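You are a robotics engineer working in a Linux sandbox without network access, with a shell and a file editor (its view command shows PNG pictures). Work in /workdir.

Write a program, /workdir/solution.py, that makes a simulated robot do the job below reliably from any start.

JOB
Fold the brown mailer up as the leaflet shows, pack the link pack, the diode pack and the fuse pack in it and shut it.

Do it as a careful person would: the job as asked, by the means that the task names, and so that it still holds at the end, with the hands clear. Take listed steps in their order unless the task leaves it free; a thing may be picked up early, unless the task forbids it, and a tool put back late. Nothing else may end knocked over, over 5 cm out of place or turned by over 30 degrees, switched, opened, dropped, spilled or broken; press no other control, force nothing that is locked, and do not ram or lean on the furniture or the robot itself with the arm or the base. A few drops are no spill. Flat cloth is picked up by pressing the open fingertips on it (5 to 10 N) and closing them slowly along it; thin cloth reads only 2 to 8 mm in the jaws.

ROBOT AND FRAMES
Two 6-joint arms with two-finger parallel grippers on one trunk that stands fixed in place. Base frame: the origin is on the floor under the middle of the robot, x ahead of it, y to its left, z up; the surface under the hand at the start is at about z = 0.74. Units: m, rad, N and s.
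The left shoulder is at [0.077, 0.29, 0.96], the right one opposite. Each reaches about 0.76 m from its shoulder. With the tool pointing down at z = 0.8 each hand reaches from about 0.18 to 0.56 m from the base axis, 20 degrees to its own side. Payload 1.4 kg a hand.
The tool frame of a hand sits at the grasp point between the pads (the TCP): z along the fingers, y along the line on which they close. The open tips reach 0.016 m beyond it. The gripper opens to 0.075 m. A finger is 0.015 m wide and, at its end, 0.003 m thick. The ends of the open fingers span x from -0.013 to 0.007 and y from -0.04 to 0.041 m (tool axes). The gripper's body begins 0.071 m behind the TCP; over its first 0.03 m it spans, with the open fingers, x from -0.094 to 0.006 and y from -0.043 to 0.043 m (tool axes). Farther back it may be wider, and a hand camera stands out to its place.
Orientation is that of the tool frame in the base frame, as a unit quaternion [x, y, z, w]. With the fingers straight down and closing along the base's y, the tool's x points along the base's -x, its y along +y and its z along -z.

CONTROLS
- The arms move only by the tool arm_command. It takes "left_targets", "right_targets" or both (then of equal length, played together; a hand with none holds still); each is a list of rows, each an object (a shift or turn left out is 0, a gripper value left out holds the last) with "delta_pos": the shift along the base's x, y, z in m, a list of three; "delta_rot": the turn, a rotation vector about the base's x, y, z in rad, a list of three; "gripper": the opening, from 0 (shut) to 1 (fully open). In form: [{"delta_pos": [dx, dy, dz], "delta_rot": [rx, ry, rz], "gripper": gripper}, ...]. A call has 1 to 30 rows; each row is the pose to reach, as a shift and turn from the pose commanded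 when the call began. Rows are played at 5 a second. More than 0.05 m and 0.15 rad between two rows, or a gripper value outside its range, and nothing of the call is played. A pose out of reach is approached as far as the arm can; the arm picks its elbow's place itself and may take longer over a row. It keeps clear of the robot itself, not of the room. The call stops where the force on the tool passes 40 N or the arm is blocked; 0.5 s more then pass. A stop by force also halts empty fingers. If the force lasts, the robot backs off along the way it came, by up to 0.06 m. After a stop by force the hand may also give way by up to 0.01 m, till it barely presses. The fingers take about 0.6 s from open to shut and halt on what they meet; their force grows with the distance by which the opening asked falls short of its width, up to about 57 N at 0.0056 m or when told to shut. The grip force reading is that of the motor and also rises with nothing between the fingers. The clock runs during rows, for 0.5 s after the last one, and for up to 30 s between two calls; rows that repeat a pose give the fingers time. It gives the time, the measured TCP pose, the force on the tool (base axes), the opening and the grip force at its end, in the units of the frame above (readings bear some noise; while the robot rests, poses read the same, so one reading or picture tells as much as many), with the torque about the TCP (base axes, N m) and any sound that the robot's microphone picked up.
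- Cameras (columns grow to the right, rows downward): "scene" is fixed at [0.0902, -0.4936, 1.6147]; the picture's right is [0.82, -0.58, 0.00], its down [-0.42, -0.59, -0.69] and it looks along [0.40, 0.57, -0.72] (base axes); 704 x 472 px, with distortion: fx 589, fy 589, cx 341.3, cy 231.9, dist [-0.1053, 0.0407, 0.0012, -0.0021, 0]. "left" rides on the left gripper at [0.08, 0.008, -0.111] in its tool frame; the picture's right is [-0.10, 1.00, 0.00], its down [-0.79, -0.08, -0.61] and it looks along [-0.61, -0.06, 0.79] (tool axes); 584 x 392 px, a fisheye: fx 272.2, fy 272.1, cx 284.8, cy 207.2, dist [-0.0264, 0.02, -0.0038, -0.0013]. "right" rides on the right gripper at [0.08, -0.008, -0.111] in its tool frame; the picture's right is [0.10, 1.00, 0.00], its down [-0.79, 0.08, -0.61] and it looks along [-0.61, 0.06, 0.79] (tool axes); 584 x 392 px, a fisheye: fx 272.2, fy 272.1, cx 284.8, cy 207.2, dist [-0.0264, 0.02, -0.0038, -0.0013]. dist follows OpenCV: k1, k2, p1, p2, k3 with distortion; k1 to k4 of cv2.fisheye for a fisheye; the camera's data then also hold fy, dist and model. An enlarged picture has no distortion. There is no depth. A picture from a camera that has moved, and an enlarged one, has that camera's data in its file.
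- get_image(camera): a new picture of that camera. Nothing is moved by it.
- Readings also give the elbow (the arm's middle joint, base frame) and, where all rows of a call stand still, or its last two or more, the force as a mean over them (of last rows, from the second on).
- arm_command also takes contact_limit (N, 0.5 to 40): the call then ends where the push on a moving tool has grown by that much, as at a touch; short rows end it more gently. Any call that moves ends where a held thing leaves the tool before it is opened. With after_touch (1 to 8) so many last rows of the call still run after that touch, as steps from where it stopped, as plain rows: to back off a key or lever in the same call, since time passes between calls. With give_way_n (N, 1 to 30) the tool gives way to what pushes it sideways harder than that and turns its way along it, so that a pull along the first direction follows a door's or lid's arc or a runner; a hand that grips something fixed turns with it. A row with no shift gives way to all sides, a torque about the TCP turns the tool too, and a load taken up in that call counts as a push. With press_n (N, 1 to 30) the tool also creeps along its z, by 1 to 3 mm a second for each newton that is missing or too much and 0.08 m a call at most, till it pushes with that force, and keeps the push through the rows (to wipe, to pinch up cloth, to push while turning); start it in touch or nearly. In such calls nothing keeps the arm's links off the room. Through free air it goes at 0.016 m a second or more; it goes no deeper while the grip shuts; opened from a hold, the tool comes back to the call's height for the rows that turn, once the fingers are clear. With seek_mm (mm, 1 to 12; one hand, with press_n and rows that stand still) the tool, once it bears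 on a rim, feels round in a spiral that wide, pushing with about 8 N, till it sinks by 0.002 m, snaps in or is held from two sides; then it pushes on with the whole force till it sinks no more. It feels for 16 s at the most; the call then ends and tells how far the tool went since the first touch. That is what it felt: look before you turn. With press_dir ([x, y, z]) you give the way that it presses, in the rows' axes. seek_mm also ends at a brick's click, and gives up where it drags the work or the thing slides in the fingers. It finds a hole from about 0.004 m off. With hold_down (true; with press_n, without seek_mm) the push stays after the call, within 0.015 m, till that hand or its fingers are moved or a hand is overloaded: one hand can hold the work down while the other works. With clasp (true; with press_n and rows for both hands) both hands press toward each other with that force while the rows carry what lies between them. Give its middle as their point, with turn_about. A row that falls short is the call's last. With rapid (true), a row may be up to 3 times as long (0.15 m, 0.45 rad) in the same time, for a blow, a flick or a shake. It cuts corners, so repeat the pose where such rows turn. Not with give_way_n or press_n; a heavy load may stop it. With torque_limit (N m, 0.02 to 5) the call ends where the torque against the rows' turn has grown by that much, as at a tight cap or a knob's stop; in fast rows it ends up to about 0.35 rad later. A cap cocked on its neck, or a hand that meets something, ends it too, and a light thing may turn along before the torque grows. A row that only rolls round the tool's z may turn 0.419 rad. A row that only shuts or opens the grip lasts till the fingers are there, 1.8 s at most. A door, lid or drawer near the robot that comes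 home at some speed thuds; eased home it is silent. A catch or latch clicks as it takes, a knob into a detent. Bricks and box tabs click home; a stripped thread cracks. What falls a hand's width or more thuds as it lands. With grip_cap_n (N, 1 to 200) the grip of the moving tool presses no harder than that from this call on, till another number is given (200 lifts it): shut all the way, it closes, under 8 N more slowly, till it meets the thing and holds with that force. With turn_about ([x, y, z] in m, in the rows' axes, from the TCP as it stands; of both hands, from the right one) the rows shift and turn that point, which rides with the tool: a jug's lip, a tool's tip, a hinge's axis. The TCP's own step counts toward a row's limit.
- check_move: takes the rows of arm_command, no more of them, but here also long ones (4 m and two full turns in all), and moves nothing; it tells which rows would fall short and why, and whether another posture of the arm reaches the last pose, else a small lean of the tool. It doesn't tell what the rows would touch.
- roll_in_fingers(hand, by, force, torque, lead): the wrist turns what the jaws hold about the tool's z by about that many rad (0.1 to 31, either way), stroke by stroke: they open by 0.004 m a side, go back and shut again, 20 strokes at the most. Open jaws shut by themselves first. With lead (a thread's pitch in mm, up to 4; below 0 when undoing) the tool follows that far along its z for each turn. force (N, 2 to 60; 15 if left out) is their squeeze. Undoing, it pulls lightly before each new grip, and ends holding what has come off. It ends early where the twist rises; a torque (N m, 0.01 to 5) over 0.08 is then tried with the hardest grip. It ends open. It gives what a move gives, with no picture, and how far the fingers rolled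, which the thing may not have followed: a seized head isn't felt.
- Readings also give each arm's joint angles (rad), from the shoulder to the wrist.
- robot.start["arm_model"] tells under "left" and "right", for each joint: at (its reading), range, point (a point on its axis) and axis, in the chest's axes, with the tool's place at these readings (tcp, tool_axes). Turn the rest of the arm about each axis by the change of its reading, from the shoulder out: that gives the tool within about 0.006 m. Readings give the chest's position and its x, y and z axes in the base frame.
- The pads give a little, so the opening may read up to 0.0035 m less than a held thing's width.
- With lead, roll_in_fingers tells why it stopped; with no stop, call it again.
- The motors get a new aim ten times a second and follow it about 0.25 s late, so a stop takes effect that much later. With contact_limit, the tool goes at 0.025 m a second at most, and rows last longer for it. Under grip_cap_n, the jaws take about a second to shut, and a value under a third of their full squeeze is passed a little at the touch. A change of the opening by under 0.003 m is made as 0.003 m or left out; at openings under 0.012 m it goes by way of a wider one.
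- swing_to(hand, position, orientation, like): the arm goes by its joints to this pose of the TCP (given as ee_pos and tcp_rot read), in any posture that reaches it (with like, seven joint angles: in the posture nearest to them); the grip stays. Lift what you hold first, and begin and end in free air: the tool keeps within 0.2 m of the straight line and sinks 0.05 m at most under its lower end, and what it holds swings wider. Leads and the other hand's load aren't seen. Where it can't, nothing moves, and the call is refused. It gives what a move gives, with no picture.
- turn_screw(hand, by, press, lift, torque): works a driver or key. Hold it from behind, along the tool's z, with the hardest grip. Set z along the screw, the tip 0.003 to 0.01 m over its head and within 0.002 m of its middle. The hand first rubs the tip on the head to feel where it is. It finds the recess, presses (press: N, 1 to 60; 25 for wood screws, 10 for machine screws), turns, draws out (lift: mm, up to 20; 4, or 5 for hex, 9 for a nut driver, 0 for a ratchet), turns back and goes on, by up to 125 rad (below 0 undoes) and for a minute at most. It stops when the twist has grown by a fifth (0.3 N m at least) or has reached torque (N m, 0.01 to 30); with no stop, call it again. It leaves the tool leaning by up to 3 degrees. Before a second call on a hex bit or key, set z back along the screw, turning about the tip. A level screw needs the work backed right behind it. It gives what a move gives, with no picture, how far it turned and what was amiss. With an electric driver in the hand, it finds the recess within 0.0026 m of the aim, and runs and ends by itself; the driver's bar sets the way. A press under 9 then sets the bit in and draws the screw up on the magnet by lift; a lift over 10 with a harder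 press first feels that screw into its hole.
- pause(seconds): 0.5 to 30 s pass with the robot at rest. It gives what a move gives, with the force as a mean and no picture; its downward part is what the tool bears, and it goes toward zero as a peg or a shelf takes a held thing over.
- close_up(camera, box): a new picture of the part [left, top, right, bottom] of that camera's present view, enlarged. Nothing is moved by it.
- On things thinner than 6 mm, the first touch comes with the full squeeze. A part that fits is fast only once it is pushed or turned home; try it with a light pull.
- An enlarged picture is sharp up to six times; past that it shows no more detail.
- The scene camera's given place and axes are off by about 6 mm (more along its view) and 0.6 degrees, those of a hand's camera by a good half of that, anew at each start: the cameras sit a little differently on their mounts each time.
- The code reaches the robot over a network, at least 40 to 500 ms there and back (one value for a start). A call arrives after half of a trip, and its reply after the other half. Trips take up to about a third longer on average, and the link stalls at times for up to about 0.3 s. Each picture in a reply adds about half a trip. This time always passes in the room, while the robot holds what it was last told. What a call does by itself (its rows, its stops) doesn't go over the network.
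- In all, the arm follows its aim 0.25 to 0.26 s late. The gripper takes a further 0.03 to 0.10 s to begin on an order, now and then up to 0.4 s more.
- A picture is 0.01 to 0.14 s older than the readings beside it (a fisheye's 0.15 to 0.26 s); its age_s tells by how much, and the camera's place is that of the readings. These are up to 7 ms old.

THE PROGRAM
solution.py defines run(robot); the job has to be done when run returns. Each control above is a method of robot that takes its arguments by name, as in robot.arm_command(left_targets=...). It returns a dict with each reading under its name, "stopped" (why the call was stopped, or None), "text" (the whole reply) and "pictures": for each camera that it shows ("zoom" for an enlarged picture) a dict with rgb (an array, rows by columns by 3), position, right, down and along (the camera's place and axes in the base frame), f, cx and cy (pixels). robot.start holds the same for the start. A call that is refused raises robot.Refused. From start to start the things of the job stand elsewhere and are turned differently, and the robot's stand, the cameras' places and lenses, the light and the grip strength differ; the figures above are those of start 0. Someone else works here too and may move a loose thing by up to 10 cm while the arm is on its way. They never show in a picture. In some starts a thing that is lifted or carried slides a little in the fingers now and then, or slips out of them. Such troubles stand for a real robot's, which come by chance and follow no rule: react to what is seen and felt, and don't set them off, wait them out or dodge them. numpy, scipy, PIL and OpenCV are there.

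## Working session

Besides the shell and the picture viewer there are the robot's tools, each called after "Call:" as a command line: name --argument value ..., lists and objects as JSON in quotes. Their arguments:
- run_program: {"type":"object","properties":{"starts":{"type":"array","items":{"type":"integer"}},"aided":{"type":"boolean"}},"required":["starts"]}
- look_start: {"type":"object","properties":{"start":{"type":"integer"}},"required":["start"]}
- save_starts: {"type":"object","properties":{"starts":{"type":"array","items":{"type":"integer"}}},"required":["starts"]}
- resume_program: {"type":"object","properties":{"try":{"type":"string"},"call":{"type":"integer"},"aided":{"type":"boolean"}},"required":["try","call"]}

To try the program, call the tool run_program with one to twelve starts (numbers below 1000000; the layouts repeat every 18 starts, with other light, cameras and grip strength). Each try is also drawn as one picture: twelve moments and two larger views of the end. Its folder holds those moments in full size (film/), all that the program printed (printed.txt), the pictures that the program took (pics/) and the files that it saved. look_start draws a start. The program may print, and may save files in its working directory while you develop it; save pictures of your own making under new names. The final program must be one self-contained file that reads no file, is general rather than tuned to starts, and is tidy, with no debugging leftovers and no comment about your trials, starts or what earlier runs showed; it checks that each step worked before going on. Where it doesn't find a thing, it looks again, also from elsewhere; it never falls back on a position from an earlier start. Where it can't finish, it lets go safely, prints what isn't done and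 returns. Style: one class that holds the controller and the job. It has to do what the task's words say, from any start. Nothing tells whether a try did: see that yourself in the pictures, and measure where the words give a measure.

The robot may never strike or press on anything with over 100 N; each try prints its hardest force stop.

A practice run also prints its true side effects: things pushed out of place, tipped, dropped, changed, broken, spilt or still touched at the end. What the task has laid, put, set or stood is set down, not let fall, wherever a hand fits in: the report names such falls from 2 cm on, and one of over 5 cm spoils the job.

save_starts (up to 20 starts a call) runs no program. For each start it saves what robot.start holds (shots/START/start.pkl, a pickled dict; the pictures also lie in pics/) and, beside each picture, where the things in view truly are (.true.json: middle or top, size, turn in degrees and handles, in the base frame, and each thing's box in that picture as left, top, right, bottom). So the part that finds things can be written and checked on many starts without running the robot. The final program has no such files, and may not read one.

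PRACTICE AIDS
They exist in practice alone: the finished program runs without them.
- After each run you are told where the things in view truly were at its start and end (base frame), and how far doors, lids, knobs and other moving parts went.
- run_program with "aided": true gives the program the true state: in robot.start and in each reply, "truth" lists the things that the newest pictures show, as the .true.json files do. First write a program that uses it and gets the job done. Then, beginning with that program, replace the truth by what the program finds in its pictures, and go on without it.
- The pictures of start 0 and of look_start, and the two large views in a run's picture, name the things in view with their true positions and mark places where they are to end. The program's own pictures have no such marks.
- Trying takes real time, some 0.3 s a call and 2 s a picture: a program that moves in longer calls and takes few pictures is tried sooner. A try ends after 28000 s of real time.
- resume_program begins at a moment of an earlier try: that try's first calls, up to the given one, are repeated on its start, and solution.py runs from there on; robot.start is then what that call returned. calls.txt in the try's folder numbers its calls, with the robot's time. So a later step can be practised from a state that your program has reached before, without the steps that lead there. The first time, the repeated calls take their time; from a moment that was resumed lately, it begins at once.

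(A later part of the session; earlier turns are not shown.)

```bash
cd /workdir; cat dev/harness.py; python3 dev/lg.py 075_start6 20 21 | cut -c1-220 | head -70
```

```text
# ======================================================================= development harness
import pickle, time, traceback, sys, base64, zlib
TRUE = {'front wall': 'front', 'back wall': 'back', 'lid': 'lid', 'tuck flap': 'tuck'}
for _h in HANDS:
    TRUE.update({f'{_h} {a}': f'{_h} {b}' for a, b in {'front ear': 'front ear', 'back ear': 'back ear', 'outer wall': 'outer', 'wall top': 'top', 'inner wall': 'inner', 'lid wing': 'wing'}.items()})
ABBR = {c: (''.join(w[0] for w in c.split()) if ' ' in c else c) for c in CREASES}
LOG = open('log.txt', 'a')
def log(*a): print(*a, file=LOG, flush=True)
def mm(v): return '(' + ','.join(f'{1000 * x:.0f}' for x in v) + ')'
class Link:
    def __init__(s, robot):
        s.robot, s.n, s.truth, s.when, s.pic, s.tt, s.t = robot, 0, {}, {}, None, 0, 0; s.note(robot.start); s.start, s.Refused = robot.start, robot.Refused
    def note(s, r):
        s.t = r.get('t', s.t)
        for t in r.get('truth') or []: n = t['name'].replace('brown mailer ', ''); s.truth[n] = t; s.when[n] = s.n
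    def __getattr__(s, k):
        f = getattr(s.robot, k)
        def call(**kw):
            s.n += 1; r = f(**kw); s.note(r)
            if k == 'arm_command':
                odd = [l for l in r['text'].split('\n') if not re.match(r"right joints|left joints|stops so far", l) and not re.match(r'(t|(left|right)_[a-z_ ]+|chest [a-z]+|heard|truth[a-z ]*):', l) and l.strip()]
                if odd or r['stopped']: log('  TEXT', s.n, r['stopped'] and r['stopped'][:90], [l[:200] for l in odd[:3]])
            if k == 'get_image': s.pic = r['pictures'][kw['camera']]
            return r
        return call
class Dbg(Job):
    G = None; nv = 0; step = ''; depth = 0; flags = ()
    def angles(s, age=0): L = s.robot; return {c: L.truth[n]['now'] for n, c in TRUE.items() if n in L.truth and L.when[n] >= L.n - age}
    def raw_true(s): m = s.robot.truth['brown mailer']; return on_table(*m['centre'][:2], m['yaw'] + 90) @ pose([-.0012, 0, 0])
    def true_frame(s): return s.G @ s.raw_true()
    def aided(s): return 'brown mailer' in s.robot.truth and s.G is not None
    def state_text(s):
        if not s.aided(): return ''
        d = place_of(invert(s.mailer()) @ s.true_frame()); tilt = s.robot.truth['brown mailer'].get('tilt')
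        moved = ''; seen = s.__dict__.setdefault('packseen', {})
        for n in PACKS:
            t = s.robot.truth.get(n)
            if t and n in seen and np.linalg.norm(np.subtract(t['centre'], seen[n])) > .003: moved += f" [{n[:4]}{mm(t['centre'])}{t['yaw']:.0f},{t.get('tilt')}]"
            if t and (n not in seen or moved): seen[n] = t['centre']
        return moved + f' box{mm(d[:2])}{d[2]:.0f}' + (f' tilt{tilt}' if tilt else '') + ' ' + ' '.join(f'{ABBR[c]}={a:.0f}' for c, a in s.angles().items() if abs(a) > .5)
    def move(s, keys, *a, **k):
        f = sys._getframe(1)
        while f.f_code.co_name in ('travel', 'move'): f = f.f_back
        try: Job.move(s, keys, *a, **k); stop = ''
        except RuntimeError as e: stop = ' STOP ' + str(e)[:160]; raise
        finally:
            txt = ' '.join(f"{h[0].upper()}{mm(s.tip(h))}e{mm(s.tip(h) - apply(s.aimed(h), TIP))}g{1000 * s.gap(h):.1f}f{np.round(np.array(s.reading[h + '_contact_force']) @ s.own_axes(h)).astype(int).tolist()}".replace(' ', '') for h in keys)
            heard = re.search(r'heard: [^\n]*', s.reading['text'])
            log(f"  {s.robot.n} t{s.robot.t:.0f} {f.f_code.co_name} {txt}{s.state_text()}{' ' + heard[0] if heard else ''}{locals().get('stop', ' CRASH')}")
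    def misfit(s, c):
        m = Job.misfit(s, c); s.mf = getattr(s, 'mf', [])[-1:] + [m]; s.mn = getattr(s, 'mn', 0) + 1
        if s.mn % 2 == 0 and (s.mf[0] > .075 or s.mf[0] > s.mf[1] + .015): log('  MISFIT', s.robot.n, np.round(s.mf, 3))
        return m
    def view(s, h):
        v = Job.view(s, h); s.nv += 1; v['n'] = s.nv; L = s.robot
        pickle.dump(dict({k: v[k] for k in ('hand', 'mount', 'joints', 'n')}, picture=L.pic, truth=dict(L.truth), angles=s.angles(10 ** 6), fresh=s.angles(), state=s.state.copy(), G=s.G, step=s.step, call=L.n,
                         arms={h: s.true_joints(h) for h in HANDS}, gaps={h: s.gap(h) for h in HANDS}), open(f'v{s.nv:03d}.pkl', 'wb'))
        return v
    def survey(s):
        Job.survey(s)
        if 'brown mailer' in s.robot.truth: s.G = s.mailer() @ invert(s.raw_true())
        log('  survey', np.round(s.state[PLACE], 3), {n: p and np.round(p[:3], 3).tolist() for n, p in s.packs.items()})
        pickle.dump(dict(state=s.state, obstacles=s.obstacles, walls=s.walls, packs=s.packs, G=s.G), open('survey.pkl', 'wb'))
    def choose_site(s): Job.choose_site(s); log('  site', np.round(place_of(s.site), 3))
    def slide(s, name, *a):
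        log('  slide', name, np.round(s.packs[name][:3], 3), a[0], np.round(a[2], 3)); Job.slide(s, name, *a); s.pack_text(name)
    def pack_text(s, name):
        t = s.robot.truth.get(name); p = s.packs[name]
        log('  pack', name, p and np.round(p[:3], 3), 'true', t and s.aided() and (np.round(apply(s.G, t['centre']), 3), t['yaw'], t.get('tilt'), mm(apply(invert(s.raw_true()), t['centre']))))
    def hover(s, hand, name, *a): T = Job.hover(s, hand, name, *a); s.pack_text(name); return T
    def carry(s, hand, name, *a): Job.carry(s, hand, name, *a); s.pack_text(name)
    def locate(s, views, expected, *a, **k):
        before = s.state.copy(); t0 = time.process_time(); err = None
        try: Job.locate(s, views, expected, *a, **k)
        except RuntimeError as e: err = e
        pickle.dump(dict(views=[v['n'] for v in views], expected=expected, before=before, after=s.state.copy(), step=s.step), open(f'loc{views[0]["n"]:03d}.pkl', 'wb'))
        txt = f'  LOC v{views[0]["n"]} {np.round(s.state[PLACE], 3)} {time.process_time() - t0:.1f}s {s.agreement:.2f}' + (f' ERR {err}' if err else '')
        if s.aided():
            d = place_of(invert(s.mailer()) @ s.true_frame()); A = s.angles(len(views)); bad = np.hypot(*d[:2]) > .004 or abs(d[2]) > 1.6
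            txt += f' off{mm(d[:2])}{d[2]:.1f}' + (' BAD' if bad else '') + ' ' + ' '.join(f'{ABBR[c]}={a:.0f}/{s.bend(c):.0f}' + '!' * int(abs(a - s.bend(c)) > 6) for c, a in A.items() if abs(a - s.bend(c)) > 3 or c in expected)
            if HELP:
                err = None
                if bad: s.state[PLACE] = place_of(s.true_frame())
                for c, a in A.items():
                    if abs(a - s.bend(c)) > 6: s.state[BENDS][CREASES.index(c)] = a
                s.frame = s.mailer()
        else: txt += ' ' + ' '.join(f'{ABBR[c]}={s.bend(c):.0f}' for c in CREASES if abs(s.bend(c)) > 3)
        log(txt)
        if err: raise err
    def look(s, *hands, **k):
        Job.look(s, *hands, **k)
        if EXTRA:
            for h in hands: EXTRA(s, h)
    def steps(s):
        def wrap(i, name, step, *a):
            s.step = name; L = s.robot; log(f'== {i} {name} call {L.n} t {L.t:.0f}')
            pickle.dump(dict(job={k: v for k, v in s.__dict__.items() if k != 'robot'} | {'reading': {k: v for k, v in s.reading.items() if k not in ('pictures', 'truth', 'arm_model')}}, link=(L.n, L.truth, L.when), i=i), open(f'state{i:02d}.pkl', 'wb'))
            step(*a)
        return [(name, [wrap, i, name, *call]) for i, (name, call) in enumerate(Job.steps(s)) if FIRST <= i <= LAST]
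def run(robot):
    link = Link(robot)
    if STATE:
        j = Dbg.__new__(Dbg); j.__dict__.update(STATE['job']); j.robot = link; link.n, link.truth, link.when = STATE['link']
    else: j = Dbg(link)
    try: MAIN(j)
    except Exception: log(traceback.format_exc()); print(traceback.format_exc()[-600:])
    log('END', j.step, link.n, link.t, j.state_text()); print('END', j.step, link.n, round(link.t), j.state_text())
STATE, FIRST, LAST, HELP, EXTRA, MAIN = None, 0, 99, True, None, lambda j: j.run()
== 20 take lid high call 346 t 812
347 take_lid_high L(58,169,168)e(-1,3,-5)g45f[-6,-1,-1] box(1,-2)-0
348 take_lid_high L(57,84,131)e(-2,3,-1)g45f[7,2,-1]
349 grip L(58,82,132)e(-0,1,-1)g2.2f[4,2,0] box(4,-2)-0 lid=1
350 take_hold L(63,84,130)e(2,3,-3)g2.2f[-3,-1,13] box(4,-2)-0 tilt1 lid=-1
== 21 tuck call 350 t 823
351 fold_tuck R(91,125,221)e(-3,-0,-8)g0.0f[-9,0,-2] box(4,-2)-0
353 fold_tuck R(100,31,219)e(6,-4,-1)g0.0f[-11,3,-2] [link(387,34,756)6,5] [diod(384,88,756)-177,5] [fuse(383,139,756)-177,5] box(4,-2)-0 tilt5 lid=2
354 sweep R(56,33,212)e(16,-2,-1)g0.0f[12,-3,0] L(70,81,125)e(9,-0,-8)g2.6f[-1,3,26] [link(380,37,764)3,13] [diod(381,91,764)180,13] [fuse(383,142,764)179,13] box(-0,1)-4 tilt13 lid=13 tuck=22 lw=4
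355 sweep R(-3,40,165)e(-13,4,-21)g0.0f[6,-4,0] L(87,83,97)e(26,2,-36)g2.6f[3,0,11] [link(415,36,783)6,57] [diod(410,87,783)-174,57] [fuse(406,137,782)-174,57] box(13,-6)3 tilt57 lid=61 tuck=25 lt=94 li=86 lw=-
356 sweep R(10,42,161)e(-9,10,-24)g0.0f[6,-3,0] L(76,86,85)e(15,5,-47)g2.6f[2,-2,11] [link(409,35,785)8,69] [diod(401,86,785)-172,69] [fuse(395,135,784)-172,69] box(6,-8)5 tilt69 lid=69 lw=-9
357 sweep R(29,39,156)e(4,12,-18)g0.0f[5,-2,0] L(65,88,81)e(4,7,-52)g2.6f[2,-2,9] [link(396,34,786)9,74] [diod(388,85,786)-171,74] [fuse(381,135,785)-171,74] box(-6,-8)6 tilt74 rt=95
359 sweep R(24,37,165)e(2,14,-6)g0.0f[5,-3,1] L(30,95,66)e(-31,14,-67)g2.6f[6,0,6] [link(360,39,786)9,86] [diod(351,90,786)-171,86] [fuse(343,139,784)-171,86] box(-42,-1)6 tilt85 lid=73 lt=96
360 ease_off R(22,148,217)e(1,-2,11)g0.0f[6,-2,0] [link(346,45,785)9,90] [diod(339,96,785)-171,90] [fuse(333,145,784)-171,90] box(-54,6)5 tilt87 back=87 lw=-6
LOC v68 [0.381 0.101 5.873] 4.5s 0.62 off(-61,-1)-0.3 BAD front=90/86 back=87/96! lid=73/12! tuck=25/79! lfe=90/84 lt=95/90 li=85/90 lw=-4/5!
364 steady L(39,111,82)e(-22,30,-51)g2.2f[6,0,0] [link(298,65,787)11,73] [diod(291,116,788)-169,73] [fuse(284,166,787)-169,73] box(-43,21)2 tilt73 lid=70 lw=-2
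366 fold_tuck R(89,126,234)e(-5,1,5)g0.0f[-8,0,-1] [link(293,66,785)7,67] [diod(287,117,785)-173,67] [fuse(281,167,784)-173,67] box(-48,22)1 tilt67 lid=63 rw=-2
367 fold_tuck R(88,37,221)e(-6,2,2)g0.0f[-8,3,0] box(-48,22)1 tilt66
368 sweep R(20,39,208)e(-19,4,-5)g0.0f[7,-2,0] L(40,114,88)e(-21,33,-45)g2.2f[2,-2,0] box(-47,24)1 tilt66
369 sweep R(9,43,189)e(-22,11,-16)g0.0f[7,-2,0] L(40,114,88)e(-21,33,-45)g2.2f[3,0,1] lt=94
370 sweep R(16,43,172)e(-13,17,-15)g0.0f[5,-4,2] L(41,116,89)e(-20,35,-44)g2.2f[2,-1,1]
371 sweep R(24,35,161)e(-5,15,-12)g0.0f[4,-3,0] L(41,116,89)e(-21,35,-44)g2.2f[3,0,-1] tuck=20
372 sweep R(24,37,148)e(-5,17,-20)g0.0f[0,1,3] L(41,116,89)e(-21,35,-44)g2.2f[3,1,0] [link(294,69,785)8,66] box(-47,24)2 tilt66
373 ease_off R(17,152,211)e(-3,2,5)g0.0f[6,-2,1]
LOC v69 [0.321 0.094 5.61 ] 4.2s 0.38 ERR the mailer was not recognised off(-47,24)2.0 BAD front=90/86 lid=62/73! tuck=19/25! lfe=90/84 lt=94/90 li=85/90 rw=-2/9!
376 steady L(54,115,96)e(-7,34,-37)g2.2f[6,-2,1] [link(261,90,784)8,59] [diod(253,141,784)-172,59] [fuse(247,190,782)-172,59] box(-32,26)0 tilt59 lid=60
377 fold_tuck R(89,130,224)e(-4,5,-5)g0.0f[-7,1,-2]
378 fold_tuck R(88,38,221)e(-5,3,2)g0.0f[-7,4,-1]
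379 sweep R(20,40,208)e(-20,5,-5)g0.0f[6,-2,0] L(54,116,96)e(-7,35,-37)g2.2f[4,0,1] box(-33,27)0 tilt59
380 sweep R(13,43,188)e(-19,12,-16)g0.0f[6,-2,0] L(54,117,96)e(-7,36,-37)g2.2f[1,-2,2]
381 sweep R(15,41,169)e(-12,17,-18)g0.0f[5,-3,1] L(53,117,96)e(-8,36,-37)g2.2f[4,0,1]
382 sweep R(27,37,161)e(-1,17,-14)g0.0f[2,0,2] L(52,117,96)e(-9,36,-37)g2.2f[3,-1,1]
384 sweep R(26,38,143)e(1,18,-27)g0.0f[1,0,3] L(50,116,97)e(-11,35,-36)g2.2f[-2,-2,2] [link(256,91,784)7,58] [diod(249,142,783)-173,58] [fuse(243,192,782)-173,58] box(-36,28)0 tilt58
385 ease_off R(20,152,203)e(-0,2,-2)g0.0f[5,-1,0] [link(253,91,783)7,57] box(-39,28)-1 tilt57 back=89 lid=57
LOC v70 [0.272 0.113 7.61 ] 4.2s 0.18 ERR the mailer was not recognised off(-38,29)-1.0 BAD front=90/86 lid=57/62 tuck=19/19 lfe=90/84 lt=94/90 li=85/90
389 steady L(61,105,99)e(0,24,-34)g2.2f[6,-1,0] [link(223,105,779)0,50] [diod(220,156,777)-180,50] [fuse(217,206,773)-180,50] box(-25,18)-3 tilt50 back=91 lid=49
390 fold_tuck R(87,130,224)e(-7,5,-5)g0.0f[-5,2,-2] box(-25,18)-3 tilt49
391 fold_tuck R(87,38,221)e(-7,3,1)g0.0f[-6,4,0]
392 sweep R(15,42,209)e(-24,7,-5)g0.0f[5,-3,0] L(62,106,99)e(1,25,-34)g2.2f[1,-2,0] box(-25,19)-3 tilt49
393 sweep R(13,44,188)e(-21,15,-16)g0.0f[5,-3,1] L(62,106,99)e(1,25,-34)g2.2f[3,-2,-1] box(-26,20)-3 tilt49
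394 sweep R(13,40,169)e(-16,18,-19)g0.0f[4,-5,1] L(62,107,99)e(1,26,-34)g2.2f[4,-1,0] [fuse(218,208,771)-180,49]
395 sweep R(24,41,154)e(-3,21,-21)g0.0f[1,0,2] L(62,107,99)e(1,26,-34)g2.2f[6,-2,-1] box(-25,20)-3 tilt49
396 sweep R(24,41,153)e(-4,21,-22)g0.0f[3,-2,1] L(62,108,99)e(1,27,-34)g2.2f[5,-2,0] [diod(220,159,775)-180,49]
397 ease_off R(16,154,213)e(-4,4,8)g0.0f[3,-3,0]
LOC v71 [0.23  0.136 6.61 ] 4.1s 0.53 ERR the mailer was not recognised off(-25,20)-3.0 BAD front=90/86 back=91/87 lid=49/62! tuck=19/19 lfe=90/84 lt=94/90 li=86/90
401 steady L(84,106,92)e(23,25,-40)g2.2f[1,-6,0] [link(228,116,781)1,52] [diod(222,167,777)-179,52] [fuse(217,216,771)-179,52] box(3,8)3 tilt52
402 withdraw R(110,289,250)e(2,-0,11)g25f[1,1,-3]
TEXT 405 None ['left hand out of reach, approached as far as the arm can: row 1 (row 1: joint 4, 6 at its end (1 is at the shoul
405 withdraw L(79,143,169)e(-6,4,-7)g25f[0,0,-3] [link(210,116,767)0,54] [diod(210,167,767)180,54] [fuse(210,218,766)180,54] box(-10,11)-4 tilt54 lid=42 lw=1
END tuck 407 1006.9  box(-10,11)-4 tilt54 lid=42 tuck=19 lfe=90 lbe=90 lo=90 lt=94 li=86 lw=1 rw=-2
```

```bash
cd /workdir; for r in 11 16 1; do python3 dev/lg.py 075_start$r 20 21 | cut -c1-200 | head -16; done; python3 dev/lg.py 075_start6 19 19 | tail -3| cut -c1-250; python3 dev/lg.py 075_start1 22 23 | cut -c1-200
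```

```text
== 20 take lid high call 295 t 624
296 take_lid_high L(56,170,168)e(-3,4,-5)g45f[-6,-1,-1] box(2,-3)-0
297 take_lid_high L(58,86,124)e(-1,5,-9)g45f[0,0,3]
298 grip L(59,86,124)e(-1,5,-9)g2.4f[1,3,5] box(3,-4)-0
299 take_hold L(62,86,122)e(0,5,-11)g2.4f[-4,-1,11]
== 21 tuck call 299 t 632
300 fold_tuck R(94,126,227)e(-0,1,-2)g0.0f[-11,-1,-1]
301 fold_tuck R(91,35,218)e(-3,-0,-1)g0.0f[-2,2,0]
302 sweep R(47,35,220)e(7,0,7)g0.0f[10,-1,2] L(60,86,122)e(-1,5,-11)g2.4f[-4,1,12] [link(365,-2,752)179,0] [diod(373,51,752)-2,0] [fuse(380,106,752)177,0] box(-7,3)-6 tuck=13 lw=7
303 sweep R(36,33,208)e(16,-2,24)g0.0f[7,0,7] L(60,86,122)e(-1,5,-10)g2.4f[-2,0,11] tuck=33
304 sweep R(41,31,190)e(25,-6,37)g0.0f[3,3,9] L(62,86,123)e(1,5,-10)g2.4f[1,1,11] box(-7,3)-6 tilt1 tuck=50
305 sweep R(59,34,174)e(39,-6,41)g0.0f[2,3,11] L(63,86,122)e(2,5,-11)g2.4f[0,0,12] box(-6,3)-6 tilt3 lid=1 tuck=61
306 sweep R(56,34,176)e(38,-7,40)g0.0f[8,-4,3] L(60,86,122)e(-1,5,-11)g2.4f[-2,1,12] box(-6,3)-6 lid=-2
307 ease_off R(21,150,208)e(1,-0,2)g0.0f[7,-1,1] box(-9,2)-6 tuck=34
LOC v57 [ 0.368  0.044 -2.388] 0.3s 0.99 off(3,1)0.3 back=90/87 lid=-2/4 tuck=34/32 lfe=90/85 lbe=90/86
310 steady L(62,90,122)e(1,9,-11)g2.4f[-5,2,11] [link(368,-4,752)180,0] box(3,1)0 lw=2
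== 20 take lid high call 286 t 629
287 take_lid_high L(55,168,166)e(-2,2,-7)g44f[-8,-1,-1] box(0,0)-0
288 take_lid_high L(54,86,126)e(-3,5,-7)g44f[3,2,1]
289 grip L(54,86,125)e(-3,5,-7)g2.2f[4,3,2]
290 take_hold L(60,87,122)e(-1,6,-11)g2.2f[-4,0,13] box(0,0)-0 tilt2
== 21 tuck call 290 t 639
291 fold_tuck R(91,125,228)e(-2,-0,-2)g0.0f[-11,0,-1] box(1,-0)-0 tilt1
292 fold_tuck R(92,34,218)e(-2,-1,-1)g0.0f[-7,2,0] box(1,-0)-0
293 sweep R(46,36,219)e(6,1,6)g0.0f[10,-1,2] L(58,87,123)e(-3,6,-10)g2.4f[-6,1,13] [link(384,-1,752)178,0] [diod(389,53,752)-3,0] [fuse(391,110,752)177,0] box(-7,5)-5 tuck=15 lw=5
294 sweep R(31,33,208)e(11,-2,22)g0.0f[6,0,6] L(58,87,123)e(-3,6,-10)g2.4f[-6,2,13] tuck=40
295 sweep R(41,30,190)e(22,-6,36)g0.0f[5,-2,7] L(58,88,122)e(-3,7,-11)g2.4f[-3,0,14] box(-7,5)-5 tilt1 tuck=51
296 sweep R(60,31,174)e(40,-9,41)g0.0f[1,1,10] L(61,86,123)e(0,5,-10)g2.4f[-2,0,14] [diod(391,52,754)-3,3] box(-6,4)-4 tilt3 lid=2 tuck=62
297 sweep R(56,34,175)e(38,-9,39)g0.0f[8,-6,3] L(58,86,123)e(-3,5,-10)g2.4f[-3,2,13] [diod(390,52,751)-3,0] [fuse(392,110,751)177,0] box(-7,4)-4 lid=-2
298 ease_off R(22,150,209)e(2,0,3)g0.0f[6,-1,1] tuck=35
LOC v55 [ 0.379  0.054 -2.045] 0.4s 0.99 off(2,0)0.0 back=90/86 lid=-2/6! tuck=35/31 lfe=90/84 lw=4/7 rw=6/11
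301 steady L(62,87,123)e(1,6,-10)g2.4f[-3,1,13] box(2,0)0 tilt1 lw=1

343 lay_in L(-37,30,127)e(-2,0,-3)g74f[-5,2,-1]
pack fuse pack [0.379 0.132 3.   ] true (array([0.381, 0.138, 0.751]), -177.0, 0, '(2,54,11)')
LOC v67 [0.379 0.086 2.655] 0.1s 0.96 off(1,-2)-0.0 lfe=90/84 lo=90/93 lw=-0/5 rw=6/9
```

```bash
cd /workdir; python3 dev/lg.py 075_start16 21 26 | cut -c1-200 | tail -n +11; echo; python3 dev/lg.py 075_start1 20 23 | cut -c1-200; ls runs/075_start1 | head -30
```

```text
301 steady L(62,87,123)e(1,6,-10)g2.4f[-3,1,13] box(2,0)0 tilt1 lw=1
302 fold_tuck R(93,126,227)e(-1,1,-2)g0.0f[-9,0,-2] box(2,0)0
303 fold_tuck R(93,36,220)e(-0,1,1)g0.0f[-9,2,-1]
304 sweep R(33,35,211)e(-7,0,-2)g0.0f[7,-1,0] L(61,87,123)e(0,6,-10)g2.2f[-6,-1,12] tuck=47
305 sweep R(23,36,201)e(-2,1,4)g0.0f[6,-2,4] L(61,87,123)e(0,6,-10)g2.2f[-2,3,13] tuck=64
306 sweep R(18,35,172)e(-4,1,3)g0.0f[3,-1,3] L(61,87,123)e(0,6,-10)g2.2f[-3,0,12] box(2,0)0 tilt1 tuck=101
307 sweep R(29,37,148)e(0,3,-5)g0.0f[-2,1,6] L(62,87,122)e(1,6,-11)g2.2f[-4,0,12] tuck=134
308 sweep R(24,37,156)e(-1,4,-1)g0.0f[3,-3,1] L(62,86,122)e(1,5,-11)g2.2f[-4,1,12] tuck=121
309 ease_off R(23,150,209)e(3,0,3)g0.0f[6,-2,0] box(2,-1)0 tuck=78
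LOC v56 [ 0.379  0.052 -1.933] 0.3s 0.99 off(1,0)-0.1 back=90/85 lid=-2/2 tuck=78/78 lfe=90/84 lw=-0/8! rw=6/13!
312 steady L(61,87,123)e(-0,6,-10)g2.2f[4,3,12] box(1,0)-0
== 22 right wing call 312 t 707
313 fold_wing R(84,177,145)e(-2,1,-3)g0.0f[-6,0,-1]
314 fold_wing R(85,134,118)e(-1,-2,-1)g0.0f[2,0,2]
315 sweep R(19,115,122)e(-2,2,1)g0.0f[5,1,-2] [link(382,-3,752)177,0] [diod(389,51,751)-4,0] box(-2,2)-2 lw=3 rw=60
316 sweep R(21,68,116)e(-4,-2,-3)g0.0f[-1,2,3] rw=125
317 sweep R(43,57,123)e(3,-0,0)g0.0f[0,1,3] [link(387,-5,752)179,0] box(1,0)-1 lw=1 rw=160
318 ease_off R(-5,162,145)e(4,-1,4)g0.0f[5,-1,-2] box(1,0)-0 rw=91
LOC v57 [ 0.38   0.051 -2.188] 0.4s 0.93 off(0,2)0.2 lfe=90/84 lo=90/93 rw=91/48!
321 steady L(61,87,123)e(-0,6,-10)g2.4f[-5,0,11] box(0,2)0
== 23 take front call 321 t 733
322 grip_front R(-59,65,101)e(-2,3,-3)g34f[-3,4,-1]
323 grip_front R(-59,63,42)e(-2,1,-2)g34f[1,0,3]
324 grip R(-58,61,43)e(-1,-1,-1)g2.6f[0,0,3] box(-1,2)-1
325 take_hold R(-59,61,42)e(-2,-1,-2)g2.6f[2,-1,13] L(61,87,125)e(0,-1,3)g2.4f[-7,-3,2]
326 release L(59,143,199)e(-2,2,-5)g35f[-7,-4,-1]
LOC v58 [ 0.377  0.056 -2.642] 0.7s 0.92 off(2,-3)-0.4 front=89/98! lid=-1/3 lt=89/93 lw=1/-3 rfe=90/97! ro=90/93 rt=84/78! ri=95/90
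329 steady R(-55,66,42)e(2,4,-2)g2.6f[4,2,13] box(2,-3)1
== 24 left wing call 329 t 750
330 fold_wing L(84,176,144)e(-2,0,-5)g0.0f[-9,-3,-1] box(2,-3)-0
331 fold_wing L(82,135,115)e(-4,-1,-4)g0.0f[9,3,-1]
332 sweep L(10,114,113)e(-6,1,-3)g0.0f[6,3,-2] box(2,-3)-0 tilt2 front=91 lw=64
333 sweep L(25,72,123)e(-2,-0,1)g0.0f[1,3,3] box(2,-3)-0 front=89 lw=120
334 sweep L(41,60,115)e(2,4,-5)g0.0f[0,2,3] [fuse(395,106,751)177,0] box(4,-4)-1 lw=140
335 ease_off L(-15,165,133)e(-0,2,-2)g0.0f[1,-1,-4] lw=79
LOC v59 [ 0.38   0.055 -3.953] 0.3s 0.96 off(2,-3)-0.1 lid=-1/2 lt=89/93 lw=79/-3! ri=95/90 rw=91/87
338 steady R(-55,66,41)e(2,4,-3)g2.6f[1,3,11] box(2,-3)-0
== 25 let go front call 338 t 775
339 release R(-53,66,126)e(2,-0,4)g34f[-1,-1,-3]
LOC v60 [ 0.381  0.051 -3.621] 0.1s 0.92 off(0,1)-0.4 lfe=90/79! lo=90/93 lt=89/93 li=90/96 rbe=90/85 ri=95/90 rw=91/87
== 26 shut call 341 t 782
342 shut L(58,22,202)e(3,3,-6)g60f[-9,3,-3] box(0,1)-0
343 stage L(31,21,156)e(-8,2,-3)g45f[8,-1,3] lid=4 tuck=112
344 stage L(31,21,153)e(-3,3,2)g34f[7,0,4] lid=6 tuck=122
345 stage L(8,19,136)e(4,1,11)g37f[5,-1,6] lid=21 tuck=126
346 stage L(-18,17,105)e(1,-2,11)g38f[2,-1,6] lid=49 lw=88
347 stage L(-28,18,74)e(-5,-5,-1)g41f[-1,-1,7] [diod(395,48,751)-4,0] [fuse(398,106,751)176,0] box(3,1)-0 lid=74 tuck=116
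348 stage L(-36,19,85)e(13,-4,-1)g60f[-3,1,3] box(1,2)1 lid=71 tuck=103
349 stage L(-45,22,66)e(10,-2,-2)g59f[-5,1,11] [diod(390,50,751)-2,0] [fuse(391,108,751)178,0] box(-2,3)2 lid=91 tuck=88
351 unpin L(-46,23,151)e(-1,2,-3)g59f[0,-1,-3]
LOC v61 [ 0.38   0.055 -1.966] 0.6s 0.99 off(-0,-2)-0.1 lt=89/93 li=90/96 lw=89/86 rbe=90/83! ri=96/90 rw=91/88
END shut 354 820.2  box(-0,-2)-0 lfe=90 lo=90 lt=89 li=90 lw=89 rfe=90 rbe=90 ro=90 rt=84 ri=96 rw=91


calls.txt
film
film.png
loc019.pkl
loc021.pkl
loc023.pkl
loc025.pkl
loc027.pkl
loc029.pkl
loc031.pkl
loc032.pkl
loc033.pkl
loc034.pkl
loc036.pkl
loc037.pkl
loc038.pkl
loc039.pkl
loc040.pkl
loc041.pkl
loc042.pkl
loc043.pkl
loc044.pkl
loc045.pkl
loc046.pkl
loc047.pkl
loc048.pkl
loc049.pkl
loc050.pkl
loc058.pkl
loc060.pkl
```

```bash
cd /workdir; cat dev/lg.py; grep -n "^==" runs/075_start1/log.txt | tail -12; ls runs | tail -12
```

```text
"""lg.py RUN from to [first_line last_line] [all]: compact log; angles only when changed"""
import sys,re,glob
run,a,b=sys.argv[1],int(sys.argv[2]),int(sys.argv[3]); rest=[x for x in sys.argv[4:] if x!='all']; every='all' in sys.argv
on=False; seen={}; box=None; out=[]
for l in open(glob.glob(f'/workdir/runs/{run}*/log.txt')[0]):
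    l=l.rstrip()
    if l.startswith('== '): on=a<=int(l.split()[1])<=b
    if 'MISFIT' in l and not every or re.search(r"TEXT \d+ None \['stops so far",l): continue
    m=re.match(r'\s+(\d+) t\d+ (\w+) (.*?)( box\(\S+)( tilt\d+)?(.*)',l)
    if m:
        if m[2] in('rest','survey') and not every: continue
        tail=re.sub(r' \w+=-?\d+','',m[6]); A={k:int(v) for k,v in re.findall(r' (\w+)=(-?\d+)',m[6])}
        ch=''.join(f' {k}={v}' for k,v in A.items() if abs(v-seen.get(k,0))>=2); seen.update({k:v for k,v in A.items() if abs(v-seen.get(k,0))>=2})
        bx=m[4]+(m[5] or ''); l=f"{m[1]} {m[2]} {re.sub(r'g([0-9]{2})[.][0-9]',lambda x:'g'+x[1],m[3])}{bx if bx!=box else ''}{ch}{tail[:70]}"; box=bx
    elif 'TEXT' in l: l=re.sub(r'stopped in |the force on the tool passed its limit|; the commanded pose.*','',l.split('[')[0] if 'None' not in l else l)[:130]
    if on: out.append(l.strip()[:210])
print('\n'.join(out[int(rest[0]):int(rest[1])] if rest else out))
248:== 12 take lid right call 220 t 423
257:== 13 shift again call 228 t 440
267:== 14 left ears call 237 t 457
284:== 15 left side call 255 t 502
308:== 16 let go call 280 t 546
312:== 17 pack the link pack call 283 t 553
386:== 18 pack the diode pack call 328 t 627
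407:== 19 pack the fuse pack call 345 t 658
423:== 20 take lid high call 360 t 688
429:== 21 tuck call 364 t 697
457:== 22 right wing call 386 t 761
481:== 23 take front call 405 t 811
071_start12
071_start3
071_start5
072_start12
073_start12
074_start12
075_start1
075_start11
075_start13
075_start16
075_start6
075_start7
```

```bash
cd /workdir; sed -i "s#glob.glob(f'/workdir/runs/{run}\*/log.txt')\[0\]#(glob.glob(f'/workdir/runs/{run}/log.txt') or glob.glob(f'/workdir/runs/{run}*/log.txt'))[0]#" dev/lg.py; python3 dev/lg.py 075_start1 20 23 | cut -c1-190
```

```text
== 20 take lid high call 360 t 688
361 take_lid_high L(54,167,173)e(-3,1,-0)g45f[-7,-2,-2] box(2,-2)-0
362 take_lid_high L(55,87,129)e(-1,6,-4)g45f[1,2,3]
363 grip L(56,87,128)e(-0,6,-5)g2.2f[1,2,3] box(3,-2)-0 lid=1
364 take_hold L(63,90,125)e(2,9,-8)g2.2f[-4,-3,12] lid=-2
== 21 tuck call 364 t 697
365 fold_tuck R(92,124,227)e(-2,-1,-2)g0.0f[-11,-1,-1]
366 fold_tuck R(89,34,215)e(-4,-1,-4)g0.0f[-9,3,-1]
367 sweep R(42,33,220)e(2,-2,7)g0.0f[10,-1,3] L(61,88,126)e(-0,7,-7)g2.5f[-3,1,11] [link(380,-1,752)174,0] [diod(387,59,752)-5,0] [fuse(396,115,752)175,0] box(-10,8)-9 tuck=10 lw=8
368 sweep R(31,33,210)e(8,-3,24)g0.0f[5,1,8] L(61,87,126)e(-0,6,-7)g2.5f[-1,1,11] tuck=26
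369 sweep R(38,35,188)e(16,-3,33)g0.0f[5,-1,8] L(61,88,125)e(-0,7,-8)g2.4f[-3,-1,12] box(-10,8)-9 tilt1 tuck=44
370 sweep R(54,36,170)e(34,-2,36)g0.0f[1,2,11] L(61,88,125)e(-0,7,-8)g2.4f[0,2,11] box(-10,8)-9 tuck=59
371 sweep R(54,36,172)e(36,-1,35)g0.0f[6,-1,5] L(60,88,126)e(-1,7,-7)g2.5f[-1,1,12] box(-11,7)-9
372 ease_off R(22,147,207)e(2,-3,2)g0.0f[7,-1,0] [link(383,-3,752)175,0] box(-9,5)-8 tuck=33
LOC v69 [ 0.374  0.058 -2.999] 0.3s 0.99 off(4,1)-0.9 back=90/86 lid=-2/6! tuck=33/29 lo=90/93 rt=84/80
375 steady L(62,89,125)e(1,8,-8)g2.2f[-5,1,9] box(4,1)-1 lw=1
376 fold_tuck R(92,126,227)e(-2,1,-2)g0.0f[-9,1,-1] [link(385,-5,751)176,0]
377 fold_tuck R(92,33,218)e(-1,-2,-1)g0.0f[-9,3,0]
378 sweep R(32,34,213)e(-7,-1,-0)g0.0f[8,-1,1] L(63,90,125)e(2,9,-8)g2.2f[-5,2,10] tuck=46
379 sweep R(21,35,201)e(-5,-0,5)g0.0f[5,-2,5] L(62,90,125)e(1,9,-8)g2.2f[-5,1,10] tuck=64
380 sweep R(17,35,172)e(-8,0,3)g0.0f[3,-2,4] L(62,89,125)e(1,8,-8)g2.2f[-3,1,9] tuck=100
381 sweep R(25,37,149)e(-6,2,-6)g0.0f[-1,0,6] L(62,89,125)e(1,8,-8)g2.2f[-4,0,9] box(4,-0)-1 tilt1 tuck=131
382 sweep R(25,35,153)e(-5,2,-7)g0.0f[-1,1,-3] L(63,89,125)e(2,8,-7)g2.2f[-3,0,10] tuck=128
383 ease_off R(20,148,210)e(-0,-2,4)g0.0f[6,-2,0] box(4,-0)-1 tuck=76
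LOC v70 [ 0.376  0.056 -2.958] 0.3s 0.98 off(2,2)-1.0 back=90/85 tuck=76/78 lw=-0/9! rt=84/80 rw=6/11
386 steady L(62,90,125)e(1,9,-8)g2.2f[-2,3,12] box(2,2)-1
== 22 right wing call 386 t 761
387 fold_wing R(84,176,146)e(-2,0,-2)g0.0f[-8,-1,1] box(2,2)-1 tilt1
388 fold_wing R(83,132,117)e(-3,-4,-1)g0.0f[1,1,2] box(2,2)-1
389 sweep R(23,114,123)e(2,1,3)g0.0f[6,2,-2] [link(363,6,752)167,0] [diod(377,65,752)-11,0] [fuse(392,120,752)169,0] box(-12,11)-9 lw=10 rw=25
390 sweep R(31,73,117)e(8,5,-0)g0.0f[2,4,4] [link(346,18,752)161,0] [diod(367,74,752)-18,0] [fuse(390,127,752)162,0] box(-22,21)-17 lw=19
391 sweep R(51,54,128)e(17,7,9)g0.0f[-1,5,4] [link(336,27,752)157,0] [diod(361,82,752)-22,0] [fuse(388,132,752)157,0] box(-29,28)-22 lw=24 rw=18
392 ease_off R(-7,163,143)e(2,-1,3)g0.0f[5,-2,-2] [link(341,22,752)159,1] [diod(364,78,752)-20,1] [fuse(389,129,752)160,1] box(-25,24)-19 tilt1 lw=22 rw=11
LOC v71 [  0.35    0.079 -21.403] 0.3s 0.92 off(0,2)-0.5 lw=22/-0! rt=84/80 rw=11/12
395 steady L(60,90,125)e(-1,9,-8)g2.2f[-7,0,8] box(0,2)-1 lw=5
396 fold_wing R(82,177,145)e(-4,1,-4)g0.0f[0,-1,3] box(1,1)-1
397 fold_wing R(83,137,115)e(-3,1,-3)g0.0f[-3,4,2]
398 sweep R(18,113,119)e(-4,-0,-1)g0.0f[3,2,2] rw=68
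399 sweep R(23,71,119)e(-2,-1,-2)g0.0f[-2,6,3] rw=121
400 sweep R(38,57,117)e(-1,1,-5)g0.0f[-1,4,3] rw=154
401 ease_off R(-8,160,148)e(1,-3,8)g0.0f[1,-4,-3] rw=87
LOC v72 [  0.35    0.076 -21.482] 0.3s 0.97 off(0,4)-0.5 lw=4/22! rt=84/80 rw=87/92
405 steady L(59,92,125)e(-2,11,-8)g2.2f[-6,1,9] box(0,4)-0
== 23 take front call 405 t 811
406 grip_front R(-53,91,98)e(4,29,-6)g34f[-1,11,3] [link(321,42,752)149,0] [diod(353,94,752)-30,0] [fuse(387,140,752)150,0] box(-16,17)-10 tuck=100 lw=15 rw=91
TEXT 407 row 4 (right hand):  at 40 N (the reading
407 grip_front R(-63,77,71)e(0,0,0)g33f[0,1,4] [link(323,40,751)150,0] [diod(355,92,751)-29,0] box(-14,17)-10 tuck=112 rw=105 STOP stopped in row 4 (right hand): the force on the tool passed
408 withdraw R(-61,98,167)e(1,-1,2)g45f[-1,1,-4] [link(330,33,752)154,0] [diod(358,87,752)-25,0] [fuse(388,136,752)154,0] box(-8,12)-6 back=89 tuck=76 lw=10 rw=87
410 withdraw L(59,128,205)e(-0,-1,-2)g25f[3,1,-2] box(-8,11)-5
END take front 411 828.3  box(-8,11)-5 tuck=76 lfe=90 lbe=90 lo=90 lt=88 li=92 lw=10 rbe=90 ro=90 rt=84 rw=87
```

```bash
cd /workdir; for f in $(grep -l "fold_tuck" runs/*/log.txt | tail -22); do r=$(basename $(dirname $f)); echo -n "$r: "; grep -A12 "== .* take lid high" $f | grep take_hold | head -1 | sed 's/.*take_hold//; s/ [a-z]*=-\?[0-9]*//g' | cut -c1-70 | tr '\n' ' '; grep -A8 "== .* tuck" $f | grep " sweep" | head -4 | sed 's/.*box\(([^)]*)-\?[0-9]*\).*tuck=\([0-9]*\).*/\1:\2/' | cut -c1-30| tr '\n' ' '; echo; done
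```

```text
071_start10:  L(63,85,125)e(2,4,-8)g2.2f[-4,-2,12] [link(403,2,754)-177,3] [diod(39 (-8,3)-6:13 
071_start3:  L(60,87,122)e(-1,6,-11)g2.3f[-4,0,12] box(1,-4)0 (-8,2)-5:13 
075_start1:  L(63,90,125)e(2,9,-8)g2.2f[-4,-3,12] box(3,-2)-0 (-10,8)-9:10 (-10,8)-9:26 (-10,8)-9:44 (-10,8)-9:59 
075_start11:  L(62,86,122)e(0,5,-11)g2.4f[-4,-1,11] box(3,-4)-0 (-7,3)-6:13 (-7,3)-6:33 (-7,3)-6:50 (-6,3)-6:61 
075_start16:  L(60,87,122)e(-1,6,-11)g2.2f[-4,0,13] box(0,0)-0 tilt2 (-7,5)-5:15 (-7,5)-5:40 (-7,5)-5:51 (-6,4)-4:62 
075_start6:  L(63,84,130)e(2,3,-3)g2.2f[-3,-1,13] box(4,-2)-0 tilt1 (-0,1)-4:22 
```

```bash
cd /workdir; sed -n 1,260p src/a_geometry.py
```

```text
"""Folds the brown mailer, packs the link, diode and fuse packs in it and shuts it.

Lengths are in metres and angles in degrees, joint angles in radians. The mailer's frame lies on the table under the
middle of its floor, with x toward the lid and y to the left. Hand poses in it are written as for the left hand and
are mirrored for the right one, so y always points to the hand's own side.
"""
import re

import cv2
import numpy as np
from scipy.ndimage import map_coordinates
from scipy.spatial.transform import Rotation

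DEG = np.pi / 180
X, Y, Z = np.eye(3)
TABLE = 0.74
LEFT, RIGHT = HANDS = ('left', 'right')
SIGN = {LEFT: 1, RIGHT: -1}
OTHER = {LEFT: RIGHT, RIGHT: LEFT}
MIRROR = np.diag([1., -1, 1, 1])
SHOULDER = {hand: np.array([.06, .3 * k, .96]) for hand, k in SIGN.items()}

# The arms: joint ranges, servo stiffness, friction band, backlash and sag under load, from shoulder to wrist.
HOME = np.array([0, 0, np.pi / 2, np.pi / 2, np.pi / 2, 0])
LOWEST = np.array([-2.583, -1.5359, .0349, -1.5359, .0349, -2.0595])
HIGHEST = np.array([3.019, 2.0595, 3.0543, 1.5359, 3.1067, 2.0595])
SERVO = np.array([80., 80, 80, 10, 10, 10])
FRICTION = np.array([.006, .028, .015, .014, .015, .014])
BIAS = np.array([0, .004, .002, .001, 0, 0])
BACKLASH = np.array([.0033, .0012, 0, .002, .0014, .0008])
SAG = np.array([0, .0009, .001, .008, .005, 0])
DOWN = np.diag([-1., 1, -1])
TIP = np.array([.001, 0, .016])
CAMERA = np.array([.09, 0, -.12])
JAWS = .075


def turn(axis, degrees):
    """Rotation matrix about a unit axis."""
    cross = np.array([[0, -axis[2], axis[1]], [axis[2], 0, -axis[0]], [-axis[1], axis[0], 0]])
    return np.eye(3) + np.sin(degrees * DEG) * cross + (1 - np.cos(degrees * DEG)) * cross @ cross


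def from_vector(vector):
    return Rotation.from_rotvec(vector).as_matrix()


def to_vector(matrix):
    return Rotation.from_matrix(matrix).as_rotvec()


def unit(vectors):
    return vectors / (np.linalg.norm(vectors, axis=-1, keepdims=True) + 1e-12)


def pose(position, rotation=np.eye(3)):
    T = np.eye(4)
    T[:3, :3], T[:3, 3] = rotation, position
    return T


def on_table(x, y, yaw):
    return pose([x, y, TABLE], turn(Z, yaw))


def place_of(T):
    """x, y and yaw of a frame that lies on the table."""
    return np.array([T[0, 3], T[1, 3], np.arctan2(T[1, 0], T[0, 0]) / DEG])


def invert(T):
    return pose(-T[:3, :3].T @ T[:3, 3], T[:3, :3].T)


def apply(T, points):
    return np.asarray(points, float) @ T[:3, :3].T + T[:3, 3]


def blend(A, B, share):
    rotation = from_vector(share * to_vector(B[:3, :3] @ A[:3, :3].T)) @ A[:3, :3]
    return pose(A[:3, 3] + share * (B[:3, 3] - A[:3, 3]), rotation)


def steps_between(A, B, step, angle):
    """How many steps of the given length and angle (rad) lead from A to B."""
    return max(np.linalg.norm(B[:3, 3] - A[:3, 3]) / step, np.linalg.norm(to_vector(B[:3, :3] @ A[:3, :3].T)) / angle)


def moved_alike(T, A, B):
    """A pose, shifted and turned as much as it takes to get from A to B."""
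    return pose(T[:3, 3] + B[:3, 3] - A[:3, 3], B[:3, :3] @ A[:3, :3].T @ T[:3, :3])


def shifted(T, x=0., y=0., z=0.):
    return pose([x, y, z]) @ T


def backed(T, distance):
    return T @ pose([0, 0, -distance])


def sided(hand, T):
    return T if hand == LEFT else MIRROR @ T @ MIRROR


def forward(hand, joints):
    """Tool pose, points on the joints' axes and those axes, in the base frame."""
    k = SIGN[hand]
    points = np.array([[.06, 0, -.0409], [.08, 0, 0], [.08, 0, .264], [.325, 0, .324], [.3645, 0, .25],
                       [.325, 0, .2146], [.281, 0, .0837]]) + SHOULDER[hand] * [0, 1, 1]
    axes = np.array([-k * Z, Y, Y, Y, k * X, k * Z])
    rotation = DOWN
    for i in range(6):
        R = turn(axes[i], (joints[i] - HOME[i]) / DEG)
        points[i + 1:] = (points[i + 1:] - points[i]) @ R.T + points[i]
        axes[i + 1:] = axes[i + 1:] @ R.T
        rotation = R @ rotation
    return pose(points[6], rotation), points[:6], axes


def inverse(hand, T):
    """Joint angles for a tool pose, and the margin to their limits (below zero: out of reach)."""
    k = SIGN[hand]
    wrist = apply(T, [-.044, 0, -.1663]) - SHOULDER[hand]
    azimuth = np.arctan2(wrist[1], wrist[0])
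    R = turn(Z, -azimuth / DEG) @ T[:3, :3] @ DOWN
    pitch = np.arctan2(R[0, 2], R[2, 2])
    out, up = np.hypot(wrist[0], wrist[1]) + .074 * np.sin(pitch) - .02, wrist[2] + .074 * np.cos(pitch)
    upper, lower = .264, np.hypot(.245, .06)
    stretch = (out ** 2 + up ** 2 - upper ** 2 - lower ** 2) / (2 * upper * lower)
    bend = np.arccos(np.clip(stretch, -1, 1))
    shoulder = np.arctan2(out, up) - np.arctan2(lower * np.sin(bend), upper + lower * np.cos(bend))
    elbow = bend + np.arctan2(.06, .245)
    joints = np.array([-k * azimuth, shoulder, elbow, pitch - shoulder - elbow + np.pi,
                       np.pi / 2 - k * np.arcsin(np.clip(R[1, 2], -1, 1)), k * np.arctan2(R[1, 0], R[1, 1])])
    return np.clip(joints, LOWEST, HIGHEST), min((joints - LOWEST).min(), (HIGHEST - joints).min(), 1 - stretch)


def nearest_joints(hand, T):
    """Joint angles for a tool pose; where the wrist is at a limit, the tool leans and the fingertips keep their place."""
    joints, margin = inverse(hand, T)
    for _ in range(5 if margin < .05 else 0):
        joints = np.clip(joints, LOWEST + .05, HIGHEST - .05)
        near, points, axes = forward(hand, joints)
        levers = np.cross(axes, apply(near, TIP) - points)[:3]
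        joints[:3] += np.linalg.solve(levers @ levers.T + 1e-4 * np.eye(3), levers @ (T - near)[:3] @ np.r_[TIP, 1])
    return joints


def sag(T, points, axes):
    """How far the arm's own weight bends each joint."""
    masses = [(1.2, (points[1] + points[2]) / 2, 2), (1., (points[2] + points[3]) / 2, 3), (.4, points[3], 3),
              (.4, points[4], 4), (.35, points[5], 5), (.5, apply(T, [-.044, 0, -.09]), 6)]
    torque = np.zeros(6)
    for mass, centre, carriers in masses:
        torque[:carriers] -= 9.81 * mass * np.cross(axes, centre - points)[:carriers, 2]
    return SAG * torque


def off_deck(T, gap):
    """A pose, moved ahead as far as it takes to keep the fingers' roots off the robot's deck."""
    roots = apply(T, [[x, side * (gap / 2 + .026), z] for x in (.007, -.094) for side in (1, -1) for z in (-.052, -.066)])
    return shifted(T, max(0, np.minimum(.1665 - roots[:, 0], .9 - roots[:, 2]).max()))


def finger_tip(side, gap):
    """The tip of one finger in the tool frame."""
    return TIP + side * gap / 2 * Y


def upright(point, yaw=0., lean_x=0., lean_y=0., at=TIP):
    """Tool pose with the tool point `at` on `point` and the fingers leaning toward x and y."""
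    R = from_vector(np.array([lean_y, -lean_x, 0]) * DEG) @ turn(Z, yaw) @ DOWN
    return pose(point - R @ at, R)


def astride(point, lean_x, lean_y, at=TIP):
    """Like upright, with the jaws closing square to x."""
    R = turn(X, lean_y) @ turn(Y, -lean_x) @ DOWN
    return pose(point - R @ at, R)


def face_grip(frame, x, y, heading):
    """Tool pose that holds a panel by its faces, with the tips at x, y of the flat blank."""
    along = turn(Z, heading) @ X
    R = np.c_[np.cross(-Z, along), -Z, along]
    return frame @ pose([x, y, CARD / 2] - R @ TIP, R)


def finger_points(gap, sides=(1, -1)):
    """Points on the fingers' faces in the tool frame."""
    z = np.linspace(.016, -.052, 35)
    levels = [-.052, -.035, -.01, .016]
    back, thick = np.interp(z, levels, [-.085, -.05, -.027, -.005]), np.interp(z, levels, [.026, .018, .007, .003])
    return np.vstack([np.c_[.007 + u * (back - .007), side * (gap / 2 + v * thick), z]
                      for side in sides for u in np.linspace(0, 1, 5) for v in (0, 1)])


def build_panels():
    """The blank's panels: parent, a point on the crease, the crease's direction and the outline."""
    def both(half):
        return half + [(x, -y) for x, y in half[::-1]]

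    ear = [(59.5, 100), (119, 100), (117.5, 126), (103, 152.5), (64, 152.5), (59.5, 148)]
    wing = [(123, 92), (223, 92), (204, 147), (168, 147), (145, 131), (130, 115), (124, 100)]
    tuck = [(288.5, 67.5), (285.8, 77.5), (278.5, 84.8), (268.5, 87.5), (230.5, 87.5)]
    panels = {'floor': (None, (0, 0), Z, both([(56.5, 103), (-56.5, 103)])),
              'front': ('floor', (-56.5, 0), Y, both([(-56.5, 100), (-121.5, 100)])),
              'back': ('floor', (56.5, 0), -Y, both([(121.8, 100), (56.5, 100)])),
              'lid': ('back', (121.8, 0), -Y, both([(230.5, 92), (121.8, 92)])),
              'tuck': ('lid', (230.5, 0), -Y, both(tuck))}
    for hand, k in SIGN.items():
        for name, parent, crease, outline in (
                ('front ear', 'front', 100, [(-x, y) for x, y in ear[::-1]]),
                ('back ear', 'back', 100, ear),
                ('outer', 'floor', 103.2, [(-57.5, 103.2), (57.5, 103.2), (57.5, 168.3), (-57.5, 168.3)]),
                ('top', f'{hand} outer', 168.3, [(-54, 168.3), (54, 168.3), (54, 175), (-54, 175)]),
                ('inner', f'{hand} top', 175, [(-54, 175), (54, 175), (51, 237.5), (-51, 237.5)]),
                ('wing', 'lid', 92, wing)):
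            panels[f'{hand} {name}'] = (parent, (0, k * crease), k * X, [(x, k * y) for x, y in outline[::k]])
    return {name: (parent, np.r_[np.array(point) / 1000, CARD / 2], axis, np.array(outline) / 1000)
            for name, (parent, point, axis, outline) in panels.items()}


CARD = .003
PANELS = build_panels()
CREASES = list(PANELS)[1:]


def panel_frames(angles):
    """Where each panel is, in the mailer's frame, with its creases bent by these angles."""
    frames = {None: np.eye(4)}
    for name, (parent, point, axis, _) in PANELS.items():
        R = turn(axis, angles.get(name, 0))
        frames[name] = frames[parent] @ pose(point - R @ point, R)
    return frames


def panel(name, **angles):
    """Frame of one panel of the left half; angles name its creases without the side."""
    def full(short):
        short = short.replace('_', ' ')
        return short if short in PANELS else f'left {short}'

    return panel_frames({full(crease): angle for crease, angle in angles.items()})[full(name)]


def within(outline, points):
    """Which points lie inside a convex, anticlockwise outline."""
    edges = np.roll(outline, -1, 0) - outline
    normals = np.c_[edges[:, 1], -edges[:, 0]]
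    return (points[:, :2] @ normals.T <= (outline * normals).sum(1)).all(1)


def against(T, frame, name, gap=0., sides=(1, -1)):
    """Moves a tool pose along a panel's normal until the fingers just touch its outer face."""
    points = apply(invert(frame) @ T, finger_points(gap, sides))
    return pose(-frame[:3, 2] * points[within(PANELS[name][3], points), 2].max()) @ T
```

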